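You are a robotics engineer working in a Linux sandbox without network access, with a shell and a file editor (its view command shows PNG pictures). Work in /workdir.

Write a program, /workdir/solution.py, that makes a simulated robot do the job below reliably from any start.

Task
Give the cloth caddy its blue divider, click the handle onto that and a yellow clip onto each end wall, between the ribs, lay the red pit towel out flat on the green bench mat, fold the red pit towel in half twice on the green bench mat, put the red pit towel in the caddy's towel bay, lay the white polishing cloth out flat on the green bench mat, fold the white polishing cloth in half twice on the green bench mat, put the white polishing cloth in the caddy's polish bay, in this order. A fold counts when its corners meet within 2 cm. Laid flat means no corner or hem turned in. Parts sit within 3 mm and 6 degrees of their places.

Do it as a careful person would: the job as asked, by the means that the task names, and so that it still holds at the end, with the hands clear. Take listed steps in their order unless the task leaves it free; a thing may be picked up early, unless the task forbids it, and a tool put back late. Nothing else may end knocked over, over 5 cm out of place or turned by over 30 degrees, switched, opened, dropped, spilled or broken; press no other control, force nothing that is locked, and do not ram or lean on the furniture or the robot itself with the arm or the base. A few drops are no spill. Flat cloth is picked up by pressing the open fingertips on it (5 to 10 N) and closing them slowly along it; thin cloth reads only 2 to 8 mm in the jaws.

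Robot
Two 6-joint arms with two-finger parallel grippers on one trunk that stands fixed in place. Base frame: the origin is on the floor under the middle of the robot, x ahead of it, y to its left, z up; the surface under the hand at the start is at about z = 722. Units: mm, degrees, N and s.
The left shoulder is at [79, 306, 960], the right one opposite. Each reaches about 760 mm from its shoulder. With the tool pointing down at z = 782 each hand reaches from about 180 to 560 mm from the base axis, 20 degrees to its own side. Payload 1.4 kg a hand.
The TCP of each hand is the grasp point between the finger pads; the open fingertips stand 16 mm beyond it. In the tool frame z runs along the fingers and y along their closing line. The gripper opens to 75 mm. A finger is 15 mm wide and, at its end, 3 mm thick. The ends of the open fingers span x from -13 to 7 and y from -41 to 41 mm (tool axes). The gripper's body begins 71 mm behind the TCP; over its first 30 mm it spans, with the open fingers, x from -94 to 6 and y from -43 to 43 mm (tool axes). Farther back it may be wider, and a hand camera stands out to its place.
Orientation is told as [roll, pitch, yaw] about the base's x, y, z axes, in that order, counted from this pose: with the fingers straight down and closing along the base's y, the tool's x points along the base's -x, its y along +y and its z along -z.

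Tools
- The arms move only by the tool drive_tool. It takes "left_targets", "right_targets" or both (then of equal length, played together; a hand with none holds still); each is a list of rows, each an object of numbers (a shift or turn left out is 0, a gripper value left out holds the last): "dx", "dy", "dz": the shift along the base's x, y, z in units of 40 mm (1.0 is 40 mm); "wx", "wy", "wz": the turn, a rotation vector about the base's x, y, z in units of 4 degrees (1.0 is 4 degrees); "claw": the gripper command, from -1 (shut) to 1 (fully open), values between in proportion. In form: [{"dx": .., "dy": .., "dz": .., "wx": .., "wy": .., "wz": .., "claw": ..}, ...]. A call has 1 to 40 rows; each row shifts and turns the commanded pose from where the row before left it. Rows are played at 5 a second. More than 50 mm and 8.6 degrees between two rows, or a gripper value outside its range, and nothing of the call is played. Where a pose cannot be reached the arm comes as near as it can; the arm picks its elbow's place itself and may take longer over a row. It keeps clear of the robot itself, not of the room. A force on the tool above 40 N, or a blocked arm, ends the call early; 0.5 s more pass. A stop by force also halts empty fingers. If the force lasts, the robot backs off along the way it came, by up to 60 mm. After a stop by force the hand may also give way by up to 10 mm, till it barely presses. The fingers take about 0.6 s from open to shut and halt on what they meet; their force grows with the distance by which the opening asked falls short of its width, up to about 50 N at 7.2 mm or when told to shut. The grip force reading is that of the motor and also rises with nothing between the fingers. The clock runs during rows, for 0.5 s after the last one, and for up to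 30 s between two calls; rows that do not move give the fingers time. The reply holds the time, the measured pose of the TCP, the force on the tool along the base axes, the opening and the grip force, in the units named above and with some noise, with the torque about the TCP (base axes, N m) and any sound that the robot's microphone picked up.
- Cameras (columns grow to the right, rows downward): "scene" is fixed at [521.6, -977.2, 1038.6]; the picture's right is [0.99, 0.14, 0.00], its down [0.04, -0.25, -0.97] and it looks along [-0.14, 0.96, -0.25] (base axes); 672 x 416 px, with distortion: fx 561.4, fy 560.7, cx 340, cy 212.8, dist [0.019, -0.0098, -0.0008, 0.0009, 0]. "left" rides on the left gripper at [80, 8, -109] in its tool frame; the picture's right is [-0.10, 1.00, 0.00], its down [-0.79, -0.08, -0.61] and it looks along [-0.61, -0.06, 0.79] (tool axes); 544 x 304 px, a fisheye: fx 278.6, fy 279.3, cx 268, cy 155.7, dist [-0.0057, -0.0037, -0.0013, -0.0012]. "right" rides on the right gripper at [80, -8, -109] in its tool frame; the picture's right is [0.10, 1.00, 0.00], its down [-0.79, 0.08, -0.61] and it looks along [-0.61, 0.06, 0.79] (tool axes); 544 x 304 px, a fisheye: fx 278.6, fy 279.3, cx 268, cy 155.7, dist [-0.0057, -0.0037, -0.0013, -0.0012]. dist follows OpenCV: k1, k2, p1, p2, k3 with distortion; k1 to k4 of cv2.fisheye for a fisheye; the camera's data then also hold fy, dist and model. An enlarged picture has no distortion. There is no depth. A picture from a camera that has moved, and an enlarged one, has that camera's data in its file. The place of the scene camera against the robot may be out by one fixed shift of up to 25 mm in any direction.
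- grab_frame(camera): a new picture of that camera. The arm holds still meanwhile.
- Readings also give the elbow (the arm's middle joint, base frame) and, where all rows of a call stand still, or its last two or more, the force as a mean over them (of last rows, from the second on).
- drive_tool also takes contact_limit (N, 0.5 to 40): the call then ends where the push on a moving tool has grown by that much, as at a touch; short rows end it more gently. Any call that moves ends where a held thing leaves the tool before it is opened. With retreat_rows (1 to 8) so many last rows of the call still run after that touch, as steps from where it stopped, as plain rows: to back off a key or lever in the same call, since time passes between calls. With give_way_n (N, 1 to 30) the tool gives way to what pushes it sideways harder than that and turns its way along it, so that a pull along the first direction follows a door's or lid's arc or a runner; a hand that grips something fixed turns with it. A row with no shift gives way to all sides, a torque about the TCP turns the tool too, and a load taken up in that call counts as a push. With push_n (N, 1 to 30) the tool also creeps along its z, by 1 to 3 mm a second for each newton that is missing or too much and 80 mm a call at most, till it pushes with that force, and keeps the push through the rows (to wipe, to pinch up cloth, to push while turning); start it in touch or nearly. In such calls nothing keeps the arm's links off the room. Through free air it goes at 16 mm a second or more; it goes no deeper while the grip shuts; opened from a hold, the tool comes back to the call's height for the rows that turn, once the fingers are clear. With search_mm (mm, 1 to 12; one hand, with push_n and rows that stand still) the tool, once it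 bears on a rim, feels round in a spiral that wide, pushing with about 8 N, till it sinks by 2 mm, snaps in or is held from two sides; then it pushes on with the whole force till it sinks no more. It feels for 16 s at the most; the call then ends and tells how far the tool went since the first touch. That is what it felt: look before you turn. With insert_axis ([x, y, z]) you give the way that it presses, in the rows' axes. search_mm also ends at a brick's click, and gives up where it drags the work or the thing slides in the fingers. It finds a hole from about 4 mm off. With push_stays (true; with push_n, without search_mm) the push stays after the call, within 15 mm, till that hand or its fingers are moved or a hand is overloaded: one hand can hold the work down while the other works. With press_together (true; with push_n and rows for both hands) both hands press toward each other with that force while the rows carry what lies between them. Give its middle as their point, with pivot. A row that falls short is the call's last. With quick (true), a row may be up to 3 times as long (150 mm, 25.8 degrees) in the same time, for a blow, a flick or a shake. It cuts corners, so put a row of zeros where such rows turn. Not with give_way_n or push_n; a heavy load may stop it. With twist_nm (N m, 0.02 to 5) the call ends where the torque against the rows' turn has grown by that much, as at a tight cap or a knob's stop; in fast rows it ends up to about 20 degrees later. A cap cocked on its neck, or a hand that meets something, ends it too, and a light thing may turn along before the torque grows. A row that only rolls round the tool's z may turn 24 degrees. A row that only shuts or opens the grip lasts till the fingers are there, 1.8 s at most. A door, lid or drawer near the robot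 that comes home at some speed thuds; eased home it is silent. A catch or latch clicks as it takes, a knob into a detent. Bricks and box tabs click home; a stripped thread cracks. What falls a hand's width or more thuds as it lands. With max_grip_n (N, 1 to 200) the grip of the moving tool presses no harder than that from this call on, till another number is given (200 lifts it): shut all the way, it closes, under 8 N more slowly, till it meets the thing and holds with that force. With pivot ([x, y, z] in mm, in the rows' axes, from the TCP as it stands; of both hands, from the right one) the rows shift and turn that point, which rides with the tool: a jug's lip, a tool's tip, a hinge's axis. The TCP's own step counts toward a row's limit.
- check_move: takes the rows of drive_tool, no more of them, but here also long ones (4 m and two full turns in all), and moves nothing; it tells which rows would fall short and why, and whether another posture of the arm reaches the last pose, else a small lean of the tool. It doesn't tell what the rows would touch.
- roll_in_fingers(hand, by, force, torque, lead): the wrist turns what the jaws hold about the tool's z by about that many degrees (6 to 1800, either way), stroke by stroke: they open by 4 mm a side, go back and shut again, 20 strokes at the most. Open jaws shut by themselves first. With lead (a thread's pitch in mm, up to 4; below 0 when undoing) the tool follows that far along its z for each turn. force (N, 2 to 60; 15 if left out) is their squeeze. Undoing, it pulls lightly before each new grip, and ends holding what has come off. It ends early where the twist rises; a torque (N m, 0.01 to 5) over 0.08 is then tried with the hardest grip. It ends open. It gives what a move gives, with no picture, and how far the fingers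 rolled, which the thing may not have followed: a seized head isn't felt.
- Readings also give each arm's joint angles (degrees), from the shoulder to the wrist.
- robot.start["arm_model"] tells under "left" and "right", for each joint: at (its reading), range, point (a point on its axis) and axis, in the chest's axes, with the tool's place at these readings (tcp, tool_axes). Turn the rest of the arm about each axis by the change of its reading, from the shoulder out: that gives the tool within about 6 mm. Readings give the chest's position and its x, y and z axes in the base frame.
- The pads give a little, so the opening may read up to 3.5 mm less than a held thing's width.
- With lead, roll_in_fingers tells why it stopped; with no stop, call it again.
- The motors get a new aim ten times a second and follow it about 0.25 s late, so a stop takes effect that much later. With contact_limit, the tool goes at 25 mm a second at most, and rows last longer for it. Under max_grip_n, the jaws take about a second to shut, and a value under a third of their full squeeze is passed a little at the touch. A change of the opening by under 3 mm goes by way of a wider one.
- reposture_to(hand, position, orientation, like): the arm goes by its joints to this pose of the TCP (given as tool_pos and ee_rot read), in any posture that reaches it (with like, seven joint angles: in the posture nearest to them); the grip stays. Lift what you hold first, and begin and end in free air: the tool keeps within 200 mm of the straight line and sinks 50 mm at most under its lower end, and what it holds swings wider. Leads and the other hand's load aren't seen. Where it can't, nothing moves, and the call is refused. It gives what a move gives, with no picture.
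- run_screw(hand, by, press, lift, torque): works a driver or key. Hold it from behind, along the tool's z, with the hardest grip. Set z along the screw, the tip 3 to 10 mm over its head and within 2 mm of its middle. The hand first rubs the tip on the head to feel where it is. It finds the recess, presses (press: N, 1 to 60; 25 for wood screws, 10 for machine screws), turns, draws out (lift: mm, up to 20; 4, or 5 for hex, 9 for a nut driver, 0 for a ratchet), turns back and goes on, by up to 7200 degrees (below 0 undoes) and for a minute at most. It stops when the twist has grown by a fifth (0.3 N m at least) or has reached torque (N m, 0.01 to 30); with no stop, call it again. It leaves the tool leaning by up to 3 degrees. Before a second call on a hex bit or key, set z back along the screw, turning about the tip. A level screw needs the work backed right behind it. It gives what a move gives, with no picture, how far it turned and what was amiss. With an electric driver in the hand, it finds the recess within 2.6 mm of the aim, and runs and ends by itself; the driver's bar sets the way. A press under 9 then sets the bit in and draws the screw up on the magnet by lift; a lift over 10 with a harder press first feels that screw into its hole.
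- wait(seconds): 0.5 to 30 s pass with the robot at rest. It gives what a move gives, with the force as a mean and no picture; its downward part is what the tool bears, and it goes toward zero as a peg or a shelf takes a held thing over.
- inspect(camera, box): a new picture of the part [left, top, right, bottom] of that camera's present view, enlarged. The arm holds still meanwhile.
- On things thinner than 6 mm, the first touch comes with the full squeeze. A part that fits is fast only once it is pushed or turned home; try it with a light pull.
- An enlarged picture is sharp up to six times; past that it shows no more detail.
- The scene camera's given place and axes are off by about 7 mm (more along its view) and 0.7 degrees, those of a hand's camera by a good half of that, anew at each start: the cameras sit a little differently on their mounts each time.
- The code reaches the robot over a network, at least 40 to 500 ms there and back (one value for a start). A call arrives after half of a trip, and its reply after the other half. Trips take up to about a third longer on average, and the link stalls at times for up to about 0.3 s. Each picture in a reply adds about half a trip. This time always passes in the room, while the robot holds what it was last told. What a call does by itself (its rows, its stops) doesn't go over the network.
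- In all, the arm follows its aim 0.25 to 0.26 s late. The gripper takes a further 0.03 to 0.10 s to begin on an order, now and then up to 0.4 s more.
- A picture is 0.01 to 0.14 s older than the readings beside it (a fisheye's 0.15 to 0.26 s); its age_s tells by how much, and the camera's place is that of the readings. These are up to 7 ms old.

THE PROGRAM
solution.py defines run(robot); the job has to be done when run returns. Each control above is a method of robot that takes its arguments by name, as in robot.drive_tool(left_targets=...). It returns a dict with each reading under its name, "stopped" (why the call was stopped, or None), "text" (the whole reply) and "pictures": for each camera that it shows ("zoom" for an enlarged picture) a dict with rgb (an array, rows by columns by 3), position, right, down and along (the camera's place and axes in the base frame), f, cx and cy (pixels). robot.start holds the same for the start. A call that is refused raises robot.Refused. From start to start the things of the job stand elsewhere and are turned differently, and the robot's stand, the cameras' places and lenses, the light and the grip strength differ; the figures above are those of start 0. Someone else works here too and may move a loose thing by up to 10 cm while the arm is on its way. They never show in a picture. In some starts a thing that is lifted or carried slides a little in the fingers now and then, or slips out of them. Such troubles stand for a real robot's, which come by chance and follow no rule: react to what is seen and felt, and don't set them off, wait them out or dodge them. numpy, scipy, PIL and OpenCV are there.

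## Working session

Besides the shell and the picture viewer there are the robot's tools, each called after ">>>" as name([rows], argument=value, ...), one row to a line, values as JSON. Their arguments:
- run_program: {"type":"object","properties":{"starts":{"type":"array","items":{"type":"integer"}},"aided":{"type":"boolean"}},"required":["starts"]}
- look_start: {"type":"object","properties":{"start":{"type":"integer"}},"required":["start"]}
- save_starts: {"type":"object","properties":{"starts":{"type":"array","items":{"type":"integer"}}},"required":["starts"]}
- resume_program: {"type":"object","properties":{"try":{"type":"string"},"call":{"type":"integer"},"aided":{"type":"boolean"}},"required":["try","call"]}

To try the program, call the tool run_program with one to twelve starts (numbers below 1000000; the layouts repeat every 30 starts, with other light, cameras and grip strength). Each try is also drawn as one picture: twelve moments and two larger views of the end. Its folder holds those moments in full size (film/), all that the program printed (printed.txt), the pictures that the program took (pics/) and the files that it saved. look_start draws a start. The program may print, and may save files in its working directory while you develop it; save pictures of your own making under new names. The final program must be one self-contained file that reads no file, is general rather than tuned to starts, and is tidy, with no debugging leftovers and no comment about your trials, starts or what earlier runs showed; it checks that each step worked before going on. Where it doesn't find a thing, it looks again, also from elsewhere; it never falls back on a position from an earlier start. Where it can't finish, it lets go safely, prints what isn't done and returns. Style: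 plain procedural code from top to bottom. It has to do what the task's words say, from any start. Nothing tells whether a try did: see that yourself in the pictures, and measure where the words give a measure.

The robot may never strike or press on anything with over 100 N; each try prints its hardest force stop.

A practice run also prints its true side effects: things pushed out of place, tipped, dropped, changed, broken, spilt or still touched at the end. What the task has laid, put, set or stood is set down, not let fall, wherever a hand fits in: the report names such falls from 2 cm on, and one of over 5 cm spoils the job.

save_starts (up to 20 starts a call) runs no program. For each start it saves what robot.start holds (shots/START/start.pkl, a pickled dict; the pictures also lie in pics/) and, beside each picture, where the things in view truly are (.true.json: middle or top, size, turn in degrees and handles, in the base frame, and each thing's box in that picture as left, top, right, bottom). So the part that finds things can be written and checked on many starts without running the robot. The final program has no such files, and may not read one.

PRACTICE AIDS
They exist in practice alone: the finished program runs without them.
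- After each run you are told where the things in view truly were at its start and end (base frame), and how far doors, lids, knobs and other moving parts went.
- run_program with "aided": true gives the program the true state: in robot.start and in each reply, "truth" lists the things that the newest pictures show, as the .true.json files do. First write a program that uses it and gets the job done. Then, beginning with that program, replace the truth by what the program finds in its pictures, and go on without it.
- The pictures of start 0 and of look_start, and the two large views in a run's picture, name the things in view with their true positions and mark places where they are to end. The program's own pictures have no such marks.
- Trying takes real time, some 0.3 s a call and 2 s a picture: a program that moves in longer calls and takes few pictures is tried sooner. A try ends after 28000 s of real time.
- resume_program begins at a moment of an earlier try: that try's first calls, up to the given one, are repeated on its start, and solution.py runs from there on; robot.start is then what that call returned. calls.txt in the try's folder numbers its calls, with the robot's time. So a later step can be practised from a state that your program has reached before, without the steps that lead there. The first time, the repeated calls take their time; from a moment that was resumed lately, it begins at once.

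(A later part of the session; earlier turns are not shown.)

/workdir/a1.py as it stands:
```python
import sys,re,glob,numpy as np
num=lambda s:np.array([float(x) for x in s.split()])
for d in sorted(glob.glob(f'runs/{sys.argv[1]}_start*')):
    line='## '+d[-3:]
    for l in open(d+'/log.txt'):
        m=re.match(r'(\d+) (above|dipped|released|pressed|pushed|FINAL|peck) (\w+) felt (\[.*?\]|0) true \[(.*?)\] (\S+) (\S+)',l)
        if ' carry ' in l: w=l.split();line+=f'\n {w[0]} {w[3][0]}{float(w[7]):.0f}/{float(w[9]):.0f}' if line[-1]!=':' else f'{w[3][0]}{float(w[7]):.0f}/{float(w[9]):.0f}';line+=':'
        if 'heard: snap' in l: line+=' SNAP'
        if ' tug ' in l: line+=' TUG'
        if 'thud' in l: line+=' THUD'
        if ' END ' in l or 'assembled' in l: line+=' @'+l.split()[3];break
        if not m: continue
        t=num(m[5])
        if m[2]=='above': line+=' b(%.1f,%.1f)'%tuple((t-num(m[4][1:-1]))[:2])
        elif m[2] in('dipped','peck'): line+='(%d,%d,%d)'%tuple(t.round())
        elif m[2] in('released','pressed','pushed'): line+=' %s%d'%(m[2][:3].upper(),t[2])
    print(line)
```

>>> run_program(starts=[243,246,247,251,257,269,270,278,280,292], aided=true)

```text
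start 243: the program ran to its end; ended at 413 s after 222 calls; force stops 0; side effects: none; picture: runs/024_start243/film.png
truly, at the start (base frame, mm): blue divider middle [575.0, -150.0, 757.0], turned -90.0 degrees; carrying handle middle [285.0, 43.0, 736.0], turned -90.0 degrees; yellow label clip middle [362.0, 81.0, 735.0], turned -90.0 degrees; yellow label clip middle [377.0, -8.0, 735.0], turned -49.0 degrees; red pit towel middle [543.0, -477.0, 737.0], its own corners [[452.0, -440.0, 725.0], [441.0, -527.0, 730.0], [644.0, -511.0, 725.0], [623.0, -349.0, 727.0]], 52% lying open; green bench mat top [385.0, -225.0, 724.0], turned -90.0 degrees; caddy's towel bay top [499.0, 43.0, 726.0], turned -90.0 degrees; white polishing cloth middle [321.0, -480.0, 740.0], its own corners [[242.0, -424.0, 723.0], [245.0, -488.0, 739.0], [408.0, -521.0, 723.0], [393.0, -417.0, 741.0]], 27% lying open; caddy's polish bay top [321.0, 43.0, 726.0], turned -90.0 degrees; cloth caddy middle [410.0, 43.0, 744.0], turned -90.0 degrees; green club t-shirt middle [367.0, 307.0, 748.0], its own corners (two of the hem, then the upper outer ends) [[474.0, 255.0, 724.0], [379.0, 350.0, 724.0], [376.0, 319.0, 728.0], [411.0, 218.0, 723.0]], the middle of its top edge [301.0, 322.0, 726.0], 22% lying open
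truly, at the end (base frame, mm): blue divider middle [410.0, 44.0, 757.0], turned -90.0 degrees; carrying handle middle [410.0, 44.0, 788.0], turned -89.0 degrees; yellow label clip middle [232.0, 43.0, 761.0], turned 89.0 degrees; yellow label clip middle [587.0, 45.0, 761.0], turned -90.0 degrees; red pit towel middle [543.0, -477.0, 737.0], its own corners [[452.0, -440.0, 725.0], [441.0, -527.0, 730.0], [644.0, -511.0, 725.0], [623.0, -349.0, 727.0]], 52% lying open; green bench mat top [385.0, -225.0, 724.0], turned -90.0 degrees; caddy's towel bay top [499.0, 44.0, 726.0], turned -90.0 degrees; white polishing cloth middle [321.0, -480.0, 740.0], its own corners [[242.0, -424.0, 723.0], [245.0, -488.0, 739.0], [408.0, -521.0, 723.0], [393.0, -417.0, 741.0]], 27% lying open; caddy's polish bay top [321.0, 44.0, 726.0], turned -90.0 degrees; cloth caddy middle [410.0, 44.0, 744.0], turned -90.0 degrees; green club t-shirt middle [367.0, 307.0, 748.0], its own corners (two of the hem, then the upper outer ends) [[474.0, 255.0, 724.0], [379.0, 350.0, 724.0], [376.0, 319.0, 728.0], [411.0, 218.0, 723.0]], the middle of its top edge [301.0, 322.0, 726.0], 22% lying open; folded blue t-shirt middle [638.0, 314.0, 753.0], turned -89.0 degrees; folded blue t-shirt middle [635.0, 318.0, 732.0], turned -91.0 degrees

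start 246: the program ran to its end; ended at 293 s after 197 calls; force stops 0; side effects: none; picture: runs/024_start246/film.png
truly, at the start (base frame, mm): blue divider middle [625.0, -150.0, 757.0], turned -90.0 degrees; carrying handle middle [352.0, 33.0, 736.0], turned -176.0 degrees; yellow label clip middle [412.0, 81.0, 735.0], turned -90.0 degrees; yellow label clip middle [412.0, 5.0, 735.0], turned -90.0 degrees; red pit towel middle [654.0, -497.0, 740.0], its own corners [[597.0, -468.0, 726.0], [591.0, -585.0, 728.0], [740.0, -446.0, 725.0], [619.0, -374.0, 726.0]], 38% lying open; green bench mat top [435.0, -225.0, 724.0], turned -90.0 degrees; caddy's towel bay top [549.0, 43.0, 726.0], turned -90.0 degrees; white polishing cloth middle [398.0, -493.0, 739.0], its own corners [[294.0, -452.0, 733.0], [331.0, -494.0, 743.0], [452.0, -508.0, 724.0], [461.0, -414.0, 736.0]], 24% lying open; caddy's polish bay top [371.0, 43.0, 726.0], turned -90.0 degrees; green club t-shirt middle [418.0, 306.0, 748.0], its own corners (two of the hem, then the upper outer ends) [[524.0, 255.0, 724.0], [429.0, 350.0, 724.0], [426.0, 319.0, 728.0], [461.0, 217.0, 723.0]], the middle of its top edge [352.0, 322.0, 726.0], 22% lying open; folded blue t-shirt middle [688.0, 314.0, 753.0], turned -89.0 degrees; folded blue t-shirt middle [685.0, 317.0, 732.0], turned -91.0 degrees; cloth caddy middle [460.0, 43.0, 744.0], turned -90.0 degrees
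truly, at the end (base frame, mm): blue divider middle [458.0, 44.0, 757.0], turned -90.0 degrees; carrying handle middle [458.0, 44.0, 788.0], turned 90.0 degrees; yellow label clip middle [280.0, 43.0, 761.0], turned -90.0 degrees; yellow label clip middle [635.0, 44.0, 761.0], turned -90.0 degrees; red pit towel middle [654.0, -497.0, 740.0], its own corners [[597.0, -468.0, 726.0], [591.0, -585.0, 728.0], [740.0, -446.0, 725.0], [619.0, -374.0, 726.0]], 38% lying open; green bench mat top [435.0, -225.0, 724.0], turned -90.0 degrees; caddy's towel bay top [547.0, 44.0, 726.0], turned -90.0 degrees; white polishing cloth middle [398.0, -493.0, 739.0], its own corners [[294.0, -452.0, 733.0], [331.0, -494.0, 743.0], [452.0, -508.0, 724.0], [461.0, -414.0, 736.0]], 24% lying open; caddy's polish bay top [369.0, 43.0, 726.0], turned -90.0 degrees; cloth caddy middle [458.0, 44.0, 744.0], turned -90.0 degrees; green club t-shirt middle [418.0, 306.0, 748.0], its own corners (two of the hem, then the upper outer ends) [[524.0, 255.0, 724.0], [429.0, 350.0, 724.0], [426.0, 319.0, 728.0], [461.0, 217.0, 723.0]], the middle of its top edge [352.0, 322.0, 726.0], 22% lying open; folded blue t-shirt middle [688.0, 314.0, 753.0], turned -89.0 degrees; folded blue t-shirt middle [685.0, 317.0, 732.0], turned -91.0 degrees

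start 247: the program ran to its end; ended at 338 s after 186 calls; force stops 0; side effects: none; picture: runs/024_start247/film.png
truly, at the start (base frame, mm): blue divider middle [575.0, -100.0, 757.0], turned -90.0 degrees; carrying handle middle [288.0, 76.0, 736.0], turned -16.0 degrees; yellow label clip middle [363.0, 91.0, 735.0], turned -122.0 degrees; yellow label clip middle [368.0, 32.0, 735.0], turned -1.0 degrees; red pit towel middle [593.0, -452.0, 738.0], its own corners [[523.0, -432.0, 725.0], [518.0, -536.0, 731.0], [710.0, -531.0, 726.0], [622.0, -299.0, 726.0]], 51% lying open; green bench mat top [385.0, -175.0, 724.0], turned -90.0 degrees; caddy's towel bay top [499.0, 93.0, 726.0], turned -90.0 degrees; white polishing cloth middle [303.0, -438.0, 738.0], its own corners [[223.0, -394.0, 727.0], [225.0, -476.0, 737.0], [374.0, -443.0, 723.0], [337.0, -344.0, 723.0]], 27% lying open; caddy's polish bay top [321.0, 93.0, 726.0], turned -90.0 degrees; green club t-shirt middle [368.0, 356.0, 748.0], its own corners (two of the hem, then the upper outer ends) [[474.0, 305.0, 724.0], [379.0, 400.0, 724.0], [376.0, 369.0, 728.0], [411.0, 267.0, 723.0]], the middle of its top edge [302.0, 372.0, 726.0], 22% lying open; folded blue t-shirt middle [638.0, 364.0, 753.0], turned -89.0 degrees; folded blue t-shirt middle [635.0, 367.0, 732.0], turned -91.0 degrees; cloth caddy middle [410.0, 93.0, 744.0], turned -90.0 degrees
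truly, at the end (base frame, mm): blue divider middle [410.0, 92.0, 757.0], turned -90.0 degrees; carrying handle middle [410.0, 92.0, 788.0], turned -90.0 degrees; yellow label clip middle [233.0, 92.0, 761.0], turned 90.0 degrees; yellow label clip middle [588.0, 92.0, 761.0], turned -91.0 degrees; red pit towel middle [593.0, -452.0, 738.0], its own corners [[523.0, -432.0, 725.0], [518.0, -536.0, 731.0], [710.0, -531.0, 726.0], [622.0, -299.0, 726.0]], 51% lying open; green bench mat top [385.0, -175.0, 724.0], turned -90.0 degrees; caddy's towel bay top [499.0, 92.0, 726.0], turned -90.0 degrees; white polishing cloth middle [303.0, -438.0, 738.0], its own corners [[223.0, -394.0, 727.0], [225.0, -476.0, 737.0], [374.0, -443.0, 723.0], [337.0, -344.0, 723.0]], 27% lying open; caddy's polish bay top [321.0, 92.0, 726.0], turned -90.0 degrees; cloth caddy middle [410.0, 92.0, 744.0], turned -90.0 degrees; green club t-shirt middle [368.0, 356.0, 748.0], its own corners (two of the hem, then the upper outer ends) [[474.0, 305.0, 724.0], [379.0, 400.0, 724.0], [376.0, 369.0, 728.0], [411.0, 267.0, 723.0]], the middle of its top edge [302.0, 372.0, 726.0], 22% lying open; folded blue t-shirt middle [638.0, 364.0, 753.0], turned -89.0 degrees; folded blue t-shirt middle [635.0, 367.0, 732.0], turned -91.0 degrees

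start 251: the program ran to its end; ended at 292 s after 172 calls; force stops 0; side effects: none; picture: runs/024_start251/film.png
truly, at the start (base frame, mm): blue divider middle [625.0, -150.0, 757.0], turned -90.0 degrees; carrying handle middle [365.0, 57.0, 736.0], turned -88.0 degrees; yellow label clip middle [412.0, 81.0, 735.0], turned -90.0 degrees; yellow label clip middle [412.0, 5.0, 735.0], turned -90.0 degrees; red pit towel middle [630.0, -479.0, 735.0], its own corners [[547.0, -435.0, 725.0], [519.0, -520.0, 731.0], [719.0, -505.0, 725.0], [717.0, -349.0, 725.0]], 54% lying open; green bench mat top [435.0, -225.0, 724.0], turned -90.0 degrees; caddy's towel bay top [549.0, 43.0, 726.0], turned -90.0 degrees; white polishing cloth middle [400.0, -476.0, 739.0], its own corners [[331.0, -419.0, 735.0], [319.0, -478.0, 739.0], [472.0, -505.0, 723.0], [443.0, -386.0, 725.0]], 25% lying open; caddy's polish bay top [371.0, 43.0, 726.0], turned -90.0 degrees; green club t-shirt middle [417.0, 307.0, 748.0], its own corners (two of the hem, then the upper outer ends) [[524.0, 255.0, 724.0], [429.0, 350.0, 724.0], [426.0, 319.0, 728.0], [461.0, 218.0, 723.0]], the middle of its top edge [351.0, 322.0, 726.0], 22% lying open; folded blue t-shirt middle [688.0, 314.0, 753.0], turned -89.0 degrees; folded blue t-shirt middle [685.0, 318.0, 732.0], turned -91.0 degrees; cloth caddy middle [460.0, 43.0, 744.0], turned -90.0 degrees
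truly, at the end (base frame, mm): blue divider middle [460.0, 43.0, 757.0], turned -90.0 degrees; carrying handle middle [460.0, 43.0, 788.0], turned -90.0 degrees; yellow label clip middle [283.0, 43.0, 761.0], turned -90.0 degrees; yellow label clip middle [638.0, 43.0, 761.0], turned -91.0 degrees; red pit towel middle [630.0, -479.0, 735.0], its own corners [[547.0, -435.0, 725.0], [519.0, -520.0, 731.0], [719.0, -505.0, 725.0], [717.0, -349.0, 725.0]], 54% lying open; green bench mat top [435.0, -225.0, 724.0], turned -90.0 degrees; caddy's towel bay top [549.0, 43.0, 726.0], turned -90.0 degrees; white polishing cloth middle [400.0, -476.0, 739.0], its own corners [[331.0, -419.0, 735.0], [319.0, -478.0, 739.0], [472.0, -505.0, 723.0], [443.0, -386.0, 725.0]], 25% lying open; caddy's polish bay top [371.0, 43.0, 726.0], turned -90.0 degrees; cloth caddy middle [460.0, 43.0, 744.0], turned -90.0 degrees; green club t-shirt middle [417.0, 307.0, 748.0], its own corners (two of the hem, then the upper outer ends) [[524.0, 255.0, 724.0], [429.0, 350.0, 724.0], [426.0, 319.0, 728.0], [461.0, 218.0, 723.0]], the middle of its top edge [351.0, 322.0, 726.0], 22% lying open; folded blue t-shirt middle [688.0, 314.0, 753.0], turned -89.0 degrees; folded blue t-shirt middle [685.0, 318.0, 732.0], turned -91.0 degrees

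start 257: the program ran to its end; ended at 293 s after 187 calls; force stops 0; side effects: none; picture: runs/024_start257/film.png
truly, at the start (base frame, mm): blue divider middle [675.0, -100.0, 757.0], turned -90.0 degrees; carrying handle middle [385.0, 93.0, 736.0], turned -90.0 degrees; yellow label clip middle [444.0, 110.0, 735.0], turned 76.0 degrees; yellow label clip middle [444.0, 49.0, 735.0], turned -61.0 degrees; red pit towel middle [667.0, -418.0, 738.0], its own corners [[597.0, -383.0, 725.0], [585.0, -501.0, 727.0], [770.0, -434.0, 725.0], [707.0, -272.0, 727.0]], 47% lying open; green bench mat top [485.0, -175.0, 724.0], turned -90.0 degrees; caddy's towel bay top [599.0, 93.0, 726.0], turned -90.0 degrees; white polishing cloth middle [445.0, -463.0, 740.0], its own corners [[356.0, -418.0, 741.0], [363.0, -482.0, 737.0], [518.0, -490.0, 723.0], [494.0, -371.0, 723.0]], 26% lying open; caddy's polish bay top [421.0, 93.0, 726.0], turned -90.0 degrees; green club t-shirt middle [468.0, 356.0, 748.0], its own corners (two of the hem, then the upper outer ends) [[574.0, 305.0, 724.0], [479.0, 400.0, 724.0], [476.0, 369.0, 728.0], [511.0, 267.0, 723.0]], the middle of its top edge [402.0, 372.0, 726.0], 22% lying open; folded blue t-shirt middle [738.0, 364.0, 753.0], turned -89.0 degrees; folded blue t-shirt middle [735.0, 367.0, 732.0], turned -91.0 degrees; cloth caddy middle [510.0, 93.0, 744.0], turned -90.0 degrees
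truly, at the end (base frame, mm): blue divider middle [510.0, 93.0, 757.0], turned -90.0 degrees; carrying handle middle [510.0, 93.0, 788.0], turned -90.0 degrees; yellow label clip middle [332.0, 93.0, 761.0], turned 90.0 degrees; yellow label clip middle [687.0, 93.0, 761.0], turned -90.0 degrees; red pit towel middle [667.0, -418.0, 738.0], its own corners [[597.0, -383.0, 725.0], [585.0, -501.0, 727.0], [770.0, -434.0, 725.0], [707.0, -272.0, 727.0]], 47% lying open; green bench mat top [485.0, -175.0, 724.0], turned -90.0 degrees; caddy's towel bay top [598.0, 93.0, 726.0], turned -90.0 degrees; white polishing cloth middle [445.0, -463.0, 740.0], its own corners [[356.0, -418.0, 741.0], [363.0, -482.0, 737.0], [518.0, -490.0, 723.0], [494.0, -371.0, 723.0]], 26% lying open; caddy's polish bay top [420.0, 93.0, 726.0], turned -90.0 degrees; cloth caddy middle [509.0, 93.0, 744.0], turned -90.0 degrees; green club t-shirt middle [468.0, 356.0, 748.0], its own corners (two of the hem, then the upper outer ends) [[574.0, 305.0, 724.0], [479.0, 400.0, 724.0], [476.0, 369.0, 728.0], [511.0, 267.0, 723.0]], the middle of its top edge [402.0, 372.0, 726.0], 22% lying open; folded blue t-shirt middle [738.0, 364.0, 753.0], turned -89.0 degrees; folded blue t-shirt middle [735.0, 367.0, 732.0], turned -91.0 degrees

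start 269: the program ran to its end; ended at 371 s after 222 calls; force stops 1, the hardest at 40 N; side effects: none; picture: runs/024_start269/film.png
truly, at the start (base frame, mm): blue divider middle [675.0, -150.0, 757.0], turned -90.0 degrees; carrying handle middle [372.0, 44.0, 736.0], turned -93.0 degrees; yellow label clip middle [462.0, 81.0, 735.0], turned -90.0 degrees; yellow label clip middle [462.0, 5.0, 735.0], turned -90.0 degrees; red pit towel middle [635.0, -517.0, 739.0], its own corners [[559.0, -485.0, 725.0], [549.0, -585.0, 730.0], [741.0, -541.0, 725.0], [686.0, -376.0, 727.0]], 46% lying open; green bench mat top [485.0, -225.0, 724.0], turned -90.0 degrees; caddy's towel bay top [599.0, 43.0, 726.0], turned -90.0 degrees; white polishing cloth middle [416.0, -490.0, 740.0], its own corners [[330.0, -437.0, 746.0], [343.0, -491.0, 742.0], [487.0, -530.0, 723.0], [468.0, -404.0, 723.0]], 25% lying open; caddy's polish bay top [421.0, 43.0, 726.0], turned -90.0 degrees; cloth caddy middle [510.0, 43.0, 744.0], turned -90.0 degrees; green club t-shirt middle [467.0, 307.0, 748.0], its own corners (two of the hem, then the upper outer ends) [[574.0, 255.0, 724.0], [479.0, 350.0, 724.0], [476.0, 319.0, 728.0], [511.0, 218.0, 723.0]], the middle of its top edge [401.0, 322.0, 726.0], 22% lying open
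truly, at the end (base frame, mm): blue divider middle [507.0, 42.0, 757.0], turned -90.0 degrees; carrying handle middle [507.0, 50.0, 792.0], turned -90.0 degrees; yellow label clip middle [330.0, 43.0, 761.0], turned -90.0 degrees; yellow label clip middle [685.0, 44.0, 761.0], turned -90.0 degrees; red pit towel middle [635.0, -517.0, 739.0], its own corners [[559.0, -485.0, 725.0], [549.0, -585.0, 730.0], [741.0, -541.0, 725.0], [686.0, -376.0, 727.0]], 46% lying open; green bench mat top [485.0, -225.0, 724.0], turned -90.0 degrees; caddy's towel bay top [597.0, 43.0, 726.0], turned -90.0 degrees; white polishing cloth middle [416.0, -490.0, 740.0], its own corners [[330.0, -437.0, 746.0], [343.0, -491.0, 742.0], [487.0, -530.0, 723.0], [468.0, -404.0, 723.0]], 25% lying open; caddy's polish bay top [419.0, 43.0, 726.0], turned -90.0 degrees; cloth caddy middle [508.0, 43.0, 744.0], turned -90.0 degrees; green club t-shirt middle [467.0, 307.0, 748.0], its own corners (two of the hem, then the upper outer ends) [[574.0, 255.0, 724.0], [479.0, 350.0, 724.0], [476.0, 319.0, 728.0], [511.0, 218.0, 723.0]], the middle of its top edge [401.0, 322.0, 726.0], 22% lying open; folded blue t-shirt middle [738.0, 314.0, 753.0], turned -89.0 degrees; folded blue t-shirt middle [735.0, 318.0, 732.0], turned -91.0 degrees

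start 270: the program ran to its end; ended at 242 s after 170 calls; force stops 0; side effects: none; picture: runs/024_start270/film.png
truly, at the start (base frame, mm): blue divider middle [625.0, -100.0, 757.0], turned -90.0 degrees; carrying handle middle [335.0, 93.0, 736.0], turned -90.0 degrees; yellow label clip middle [412.0, 131.0, 735.0], turned -90.0 degrees; yellow label clip middle [426.0, 54.0, 735.0], turned 91.0 degrees; red pit towel middle [673.0, -449.0, 739.0], its own corners [[630.0, -424.0, 725.0], [612.0, -538.0, 728.0], [759.0, -400.0, 725.0], [642.0, -322.0, 726.0]], 40% lying open; green bench mat top [435.0, -175.0, 724.0], turned -90.0 degrees; caddy's towel bay top [549.0, 93.0, 726.0], turned -90.0 degrees; white polishing cloth middle [355.0, -444.0, 739.0], its own corners [[276.0, -385.0, 742.0], [272.0, -447.0, 736.0], [431.0, -481.0, 723.0], [404.0, -357.0, 723.0]], 25% lying open; caddy's polish bay top [371.0, 93.0, 726.0], turned -90.0 degrees; green club t-shirt middle [418.0, 356.0, 748.0], its own corners (two of the hem, then the upper outer ends) [[524.0, 305.0, 724.0], [429.0, 400.0, 724.0], [426.0, 369.0, 728.0], [461.0, 267.0, 723.0]], the middle of its top edge [352.0, 372.0, 726.0], 22% lying open; folded blue t-shirt middle [688.0, 364.0, 753.0], turned -89.0 degrees; folded blue t-shirt middle [685.0, 367.0, 732.0], turned -91.0 degrees; cloth caddy middle [460.0, 93.0, 744.0], turned -90.0 degrees
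truly, at the end (base frame, mm): blue divider middle [458.0, 93.0, 757.0], turned -90.0 degrees; carrying handle middle [458.0, 93.0, 788.0], turned -90.0 degrees; yellow label clip middle [280.0, 93.0, 761.0], turned -90.0 degrees; yellow label clip middle [635.0, 93.0, 761.0], turned 90.0 degrees; red pit towel middle [673.0, -449.0, 739.0], its own corners [[630.0, -424.0, 725.0], [612.0, -538.0, 728.0], [759.0, -400.0, 725.0], [642.0, -322.0, 726.0]], 40% lying open; green bench mat top [435.0, -175.0, 724.0], turned -90.0 degrees; caddy's towel bay top [547.0, 93.0, 726.0], turned -90.0 degrees; white polishing cloth middle [355.0, -444.0, 739.0], its own corners [[276.0, -385.0, 742.0], [272.0, -447.0, 736.0], [431.0, -481.0, 723.0], [404.0, -357.0, 723.0]], 25% lying open; caddy's polish bay top [369.0, 93.0, 726.0], turned -90.0 degrees; cloth caddy middle [458.0, 93.0, 744.0], turned -90.0 degrees; green club t-shirt middle [418.0, 356.0, 748.0], its own corners (two of the hem, then the upper outer ends) [[524.0, 305.0, 724.0], [429.0, 400.0, 724.0], [426.0, 369.0, 728.0], [461.0, 267.0, 723.0]], the middle of its top edge [352.0, 372.0, 726.0], 22% lying open; folded blue t-shirt middle [688.0, 364.0, 753.0], turned -89.0 degrees; folded blue t-shirt middle [685.0, 367.0, 732.0], turned -91.0 degrees

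start 278: the program ran to its end; ended at 303 s after 186 calls; force stops 0; side effects: none; picture: runs/024_start278/film.png
truly, at the start (base frame, mm): blue divider middle [625.0, -100.0, 757.0], turned -90.0 degrees; carrying handle middle [326.0, 102.0, 736.0], turned -132.0 degrees; yellow label clip middle [445.0, 120.0, 735.0], turned 1.0 degrees; yellow label clip middle [429.0, 57.0, 735.0], turned -141.0 degrees; red pit towel middle [644.0, -384.0, 739.0], its own corners [[559.0, -367.0, 725.0], [568.0, -465.0, 727.0], [742.0, -366.0, 725.0], [660.0, -233.0, 727.0]], 49% lying open; green bench mat top [435.0, -175.0, 724.0], turned -90.0 degrees; caddy's towel bay top [549.0, 93.0, 726.0], turned -90.0 degrees; white polishing cloth middle [358.0, -439.0, 739.0], its own corners [[278.0, -388.0, 725.0], [279.0, -447.0, 742.0], [430.0, -476.0, 723.0], [417.0, -370.0, 723.0]], 26% lying open; caddy's polish bay top [371.0, 93.0, 726.0], turned -90.0 degrees; green club t-shirt middle [417.0, 357.0, 748.0], its own corners (two of the hem, then the upper outer ends) [[524.0, 305.0, 724.0], [429.0, 400.0, 724.0], [426.0, 369.0, 728.0], [461.0, 268.0, 723.0]], the middle of its top edge [351.0, 372.0, 726.0], 22% lying open; cloth caddy middle [460.0, 93.0, 744.0], turned -90.0 degrees; folded blue t-shirt middle [688.0, 364.0, 753.0], turned -89.0 degrees; folded blue t-shirt middle [685.0, 368.0, 732.0], turned -91.0 degrees
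truly, at the end (base frame, mm): blue divider middle [460.0, 93.0, 757.0], turned -90.0 degrees; carrying handle middle [460.0, 93.0, 788.0], turned 90.0 degrees; yellow label clip middle [282.0, 93.0, 761.0], turned -90.0 degrees; yellow label clip middle [637.0, 93.0, 761.0], turned -90.0 degrees; red pit towel middle [644.0, -384.0, 739.0], its own corners [[559.0, -367.0, 725.0], [568.0, -465.0, 727.0], [742.0, -366.0, 725.0], [660.0, -233.0, 727.0]], 49% lying open; green bench mat top [435.0, -175.0, 724.0], turned -90.0 degrees; caddy's towel bay top [549.0, 93.0, 726.0], turned -90.0 degrees; white polishing cloth middle [358.0, -439.0, 739.0], its own corners [[278.0, -388.0, 725.0], [279.0, -447.0, 742.0], [430.0, -476.0, 723.0], [417.0, -370.0, 723.0]], 26% lying open; caddy's polish bay top [371.0, 93.0, 726.0], turned -90.0 degrees; cloth caddy middle [460.0, 93.0, 744.0], turned -90.0 degrees; green club t-shirt middle [417.0, 357.0, 748.0], its own corners (two of the hem, then the upper outer ends) [[524.0, 305.0, 724.0], [429.0, 400.0, 724.0], [426.0, 369.0, 728.0], [461.0, 268.0, 723.0]], the middle of its top edge [351.0, 372.0, 726.0], 22% lying open; folded blue t-shirt middle [688.0, 364.0, 753.0], turned -89.0 degrees; folded blue t-shirt middle [685.0, 368.0, 732.0], turned -91.0 degrees

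start 280: the program ran to its end; ended at 269 s after 165 calls; force stops 0; side effects: none; picture: runs/024_start280/film.png
truly, at the start (base frame, mm): blue divider middle [625.0, -150.0, 757.0], turned -90.0 degrees; carrying handle middle [335.0, 43.0, 736.0], turned -90.0 degrees; yellow label clip middle [400.0, 38.0, 735.0], turned 175.0 degrees; yellow label clip middle [397.0, -13.0, 735.0], turned 123.0 degrees; red pit towel middle [610.0, -511.0, 739.0], its own corners [[532.0, -491.0, 725.0], [528.0, -587.0, 731.0], [708.0, -521.0, 725.0], [645.0, -365.0, 726.0]], 46% lying open; green bench mat top [435.0, -225.0, 724.0], turned -90.0 degrees; caddy's towel bay top [549.0, 43.0, 726.0], turned -90.0 degrees; white polishing cloth middle [364.0, -480.0, 740.0], its own corners [[276.0, -434.0, 737.0], [281.0, -496.0, 737.0], [442.0, -506.0, 723.0], [418.0, -391.0, 723.0]], 27% lying open; caddy's polish bay top [371.0, 43.0, 726.0], turned -90.0 degrees; green club t-shirt middle [417.0, 307.0, 748.0], its own corners (two of the hem, then the upper outer ends) [[524.0, 255.0, 724.0], [429.0, 350.0, 724.0], [426.0, 319.0, 728.0], [461.0, 218.0, 723.0]], the middle of its top edge [351.0, 322.0, 726.0], 22% lying open; folded blue t-shirt middle [688.0, 314.0, 753.0], turned -89.0 degrees; folded blue t-shirt middle [685.0, 318.0, 732.0], turned -91.0 degrees; cloth caddy middle [460.0, 43.0, 744.0], turned -90.0 degrees
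truly, at the end (base frame, mm): blue divider middle [460.0, 43.0, 757.0], turned -90.0 degrees; carrying handle middle [460.0, 43.0, 788.0], turned -90.0 degrees; yellow label clip middle [282.0, 43.0, 761.0], turned 90.0 degrees; yellow label clip middle [637.0, 43.0, 761.0], turned 90.0 degrees; red pit towel middle [610.0, -511.0, 739.0], its own corners [[532.0, -491.0, 725.0], [528.0, -587.0, 731.0], [708.0, -521.0, 725.0], [645.0, -365.0, 726.0]], 46% lying open; green bench mat top [435.0, -225.0, 724.0], turned -90.0 degrees; caddy's towel bay top [549.0, 43.0, 726.0], turned -90.0 degrees; white polishing cloth middle [364.0, -480.0, 740.0], its own corners [[276.0, -434.0, 737.0], [281.0, -496.0, 737.0], [442.0, -506.0, 723.0], [418.0, -391.0, 723.0]], 27% lying open; caddy's polish bay top [371.0, 43.0, 726.0], turned -90.0 degrees; cloth caddy middle [460.0, 43.0, 744.0], turned -90.0 degrees; green club t-shirt middle [417.0, 307.0, 748.0], its own corners (two of the hem, then the upper outer ends) [[524.0, 255.0, 724.0], [429.0, 350.0, 724.0], [426.0, 319.0, 728.0], [461.0, 218.0, 723.0]], the middle of its top edge [351.0, 322.0, 726.0], 22% lying open; folded blue t-shirt middle [688.0, 314.0, 753.0], turned -89.0 degrees; folded blue t-shirt middle [685.0, 318.0, 732.0], turned -91.0 degrees

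start 292: the program ran to its end; ended at 411 s after 212 calls; force stops 0; side effects: none; picture: runs/024_start292/film.png
truly, at the start (base frame, mm): blue divider middle [575.0, -100.0, 757.0], turned -90.0 degrees; carrying handle middle [257.0, 110.0, 736.0], turned -72.0 degrees; yellow label clip middle [362.0, 131.0, 735.0], turned -90.0 degrees; yellow label clip middle [366.0, 74.0, 735.0], turned 37.0 degrees; red pit towel middle [548.0, -412.0, 736.0], its own corners [[470.0, -382.0, 725.0], [464.0, -488.0, 728.0], [684.0, -469.0, 728.0], [582.0, -262.0, 726.0]], 55% lying open; green bench mat top [385.0, -175.0, 724.0], turned -90.0 degrees; caddy's towel bay top [499.0, 93.0, 726.0], turned -90.0 degrees; white polishing cloth middle [331.0, -421.0, 739.0], its own corners [[241.0, -374.0, 744.0], [254.0, -421.0, 737.0], [407.0, -455.0, 723.0], [379.0, -337.0, 726.0]], 24% lying open; caddy's polish bay top [321.0, 93.0, 726.0], turned -90.0 degrees; green club t-shirt middle [368.0, 356.0, 748.0], its own corners (two of the hem, then the upper outer ends) [[474.0, 305.0, 724.0], [379.0, 400.0, 724.0], [376.0, 369.0, 728.0], [411.0, 267.0, 723.0]], the middle of its top edge [302.0, 372.0, 726.0], 22% lying open; folded blue t-shirt middle [638.0, 364.0, 753.0], turned -89.0 degrees; folded blue t-shirt middle [635.0, 367.0, 732.0], turned -91.0 degrees; cloth caddy middle [410.0, 93.0, 744.0], turned -90.0 degrees
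truly, at the end (base frame, mm): blue divider middle [410.0, 93.0, 757.0], turned -90.0 degrees; carrying handle middle [410.0, 93.0, 788.0], turned -90.0 degrees; yellow label clip middle [588.0, 93.0, 761.0], turned -90.0 degrees; yellow label clip middle [233.0, 94.0, 761.0], turned -90.0 degrees; red pit towel middle [548.0, -412.0, 736.0], its own corners [[470.0, -382.0, 725.0], [464.0, -488.0, 728.0], [684.0, -469.0, 728.0], [582.0, -262.0, 726.0]], 55% lying open; green bench mat top [385.0, -175.0, 724.0], turned -90.0 degrees; caddy's towel bay top [499.0, 93.0, 726.0], turned -90.0 degrees; white polishing cloth middle [331.0, -421.0, 739.0], its own corners [[241.0, -374.0, 744.0], [254.0, -421.0, 737.0], [407.0, -455.0, 723.0], [379.0, -337.0, 726.0]], 24% lying open; caddy's polish bay top [321.0, 94.0, 726.0], turned -90.0 degrees; cloth caddy middle [410.0, 93.0, 744.0], turned -90.0 degrees; green club t-shirt middle [368.0, 356.0, 748.0], its own corners (two of the hem, then the upper outer ends) [[474.0, 305.0, 724.0], [379.0, 400.0, 724.0], [376.0, 369.0, 728.0], [411.0, 267.0, 723.0]], the middle of its top edge [302.0, 372.0, 726.0], 22% lying open; folded blue t-shirt middle [638.0, 364.0, 753.0], turned -89.0 degrees; folded blue t-shirt middle [635.0, 367.0, 732.0], turned -91.0 degrees
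```

```bash
cd /workdir; cp -r src src_024; ls src; wc -l src/*.py; python3 a1.py 024 2>&1 | grep -A60 '269' | head -90
```

```text
a_motion.py
b_vision.py
c_parts.py
d_cloth.py
dbg.py
e10.py
e11.py
e12.py
e13.py
e14.py
e15.py
e2.py
e3.py
e4.py
e5.py
e6.py
e7.py
e8.py
e9.py
p0_base.py
y_begin.py
z_run.py
   471 src/a_motion.py
   426 src/b_vision.py
   564 src/c_parts.py
  1003 src/d_cloth.py
   121 src/dbg.py
    52 src/e10.py
    62 src/e11.py
    65 src/e12.py
    63 src/e13.py
    28 src/e14.py
    10 src/e15.py
    92 src/e2.py
    30 src/e3.py
     6 src/e4.py
    27 src/e5.py
    25 src/e6.py
    55 src/e7.py
    63 src/e8.py
    18 src/e9.py
    98 src/p0_base.py
    12 src/y_begin.py
    38 src/z_run.py
  3329 total
## 269
 43 d70/48: b(-2.4,-0.6)(-2,-1,39)(-2,-1,39)(-2,-1,38)(-3,0,38)(-3,0,38)(-3,0,38)(-4,1,38)(-4,1,38)(-2,1,37)(1,0,26) PUS0 TUG REL0
 89 h20/16: b(0.2,1.4)(-1,0,14)(1,4,9)(1,3,9) PUS9 PUS9 REL4 PRE4 PRE4 PRE4 PRE4
 153 c11/-0: b(0.0,-0.1)(0,0,15)(0,0,3) SNAP PUS0 REL0
 176 c36/32:c36/54: b(-1.5,-1.1)(0,-2,16)(0,-2,13)(0,-2,13)(0,-2,13)(-1,-1,13) PUS2 REL1 SNAP PRE0 @369.8
## 270
 37 d70/36: b(-0.7,-1.4)(0,-2,40)(-2,-3,37) PUS36 PUS36 b(0.2,-0.3)(2,1,41)(0,-1,33) PUS0 REL0
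 83 h20/-0: b(-0.6,-0.8)(0,-1,9) SNAP(-1,0,0) REL0
 106 c11/-0: b(0.6,0.6)(3,-2,14)(-1,0,4) SNAP PUS0 REL0
 132 c36/38: b(-0.3,0.0)(0,-1,13)(0,-1,13)(1,-2,13)(1,-2,12)(0,1,6) PUS5 TUG REL1 SNAP PRE0 @241.3
## 278
 31 c11/-0:c36/40:d70/36: b(-1.9,-1.1)(1,0,40)(-1,-1,37)(-1,-1,37)(-1,0,35) PUS0 REL0
 95 h20/-0: b(-0.5,-1.1)(0,-1,11) SNAP(0,0,0) REL0
 119 c11/-0: b(-0.3,0.1)(1,-1,14)(-1,1,3) SNAP PUS0 REL0
 142 c11/-0:c36/40: b(0.2,-1.0)(0,-2,14)(1,1,4) PUS3 REL1 SNAP PRE0 @302.6
## 280
 37 d70/36: b(-0.8,-0.6)(0,2,41)(0,0,36) PUS0 REL0
 73 h20/8: b(-0.3,-0.6)(0,-1,9)(-1,0,2) SNAP PUS0 REL0
 97 c11/16: b(-0.4,-0.2)(2,-2,14)(-1,0,4) SNAP PUS0 REL0
 124 c11/-0:c36/50: b(-0.8,-0.4)(-3,-1,12)(-2,0,2) PUS1 REL1 SNAP PRE0 @268.7
## 292
 37 d70/36: b(-2.7,0.0)(-2,2,41)(-1,-1,32) PUS1 REL0
 76 h20/-16: b(1.0,0.9)(2,1,10)(2,2,10)(2,2,10)(1,3,10)(-1,5,10)(0,-1,1) SNAP PUS1 REL0
 111 c11/-0:c36/-0: b(0.5,0.1)(1,0,14)(1,0,14)(0,0,14)(-2,2,11)(-2,2,12)(-1,2,12)(-1,2,12)(-1,2,12)(-1,2,11)(-1,2,11)(-1,2,11)(-1,2,11) PUS11 b(-0.8,0.7)(-3,0,14)(2,2,14)(-1,-2,7) PUS7 REL1 SNAP PRE0
 176 c36/32: b(-0.2,-0.2)(0,0,13)(3,-1,14)(4,-1,14)(3,-1,14)(-1,1,8) PUS7 REL1 SNAP PRE0 @409.8
```

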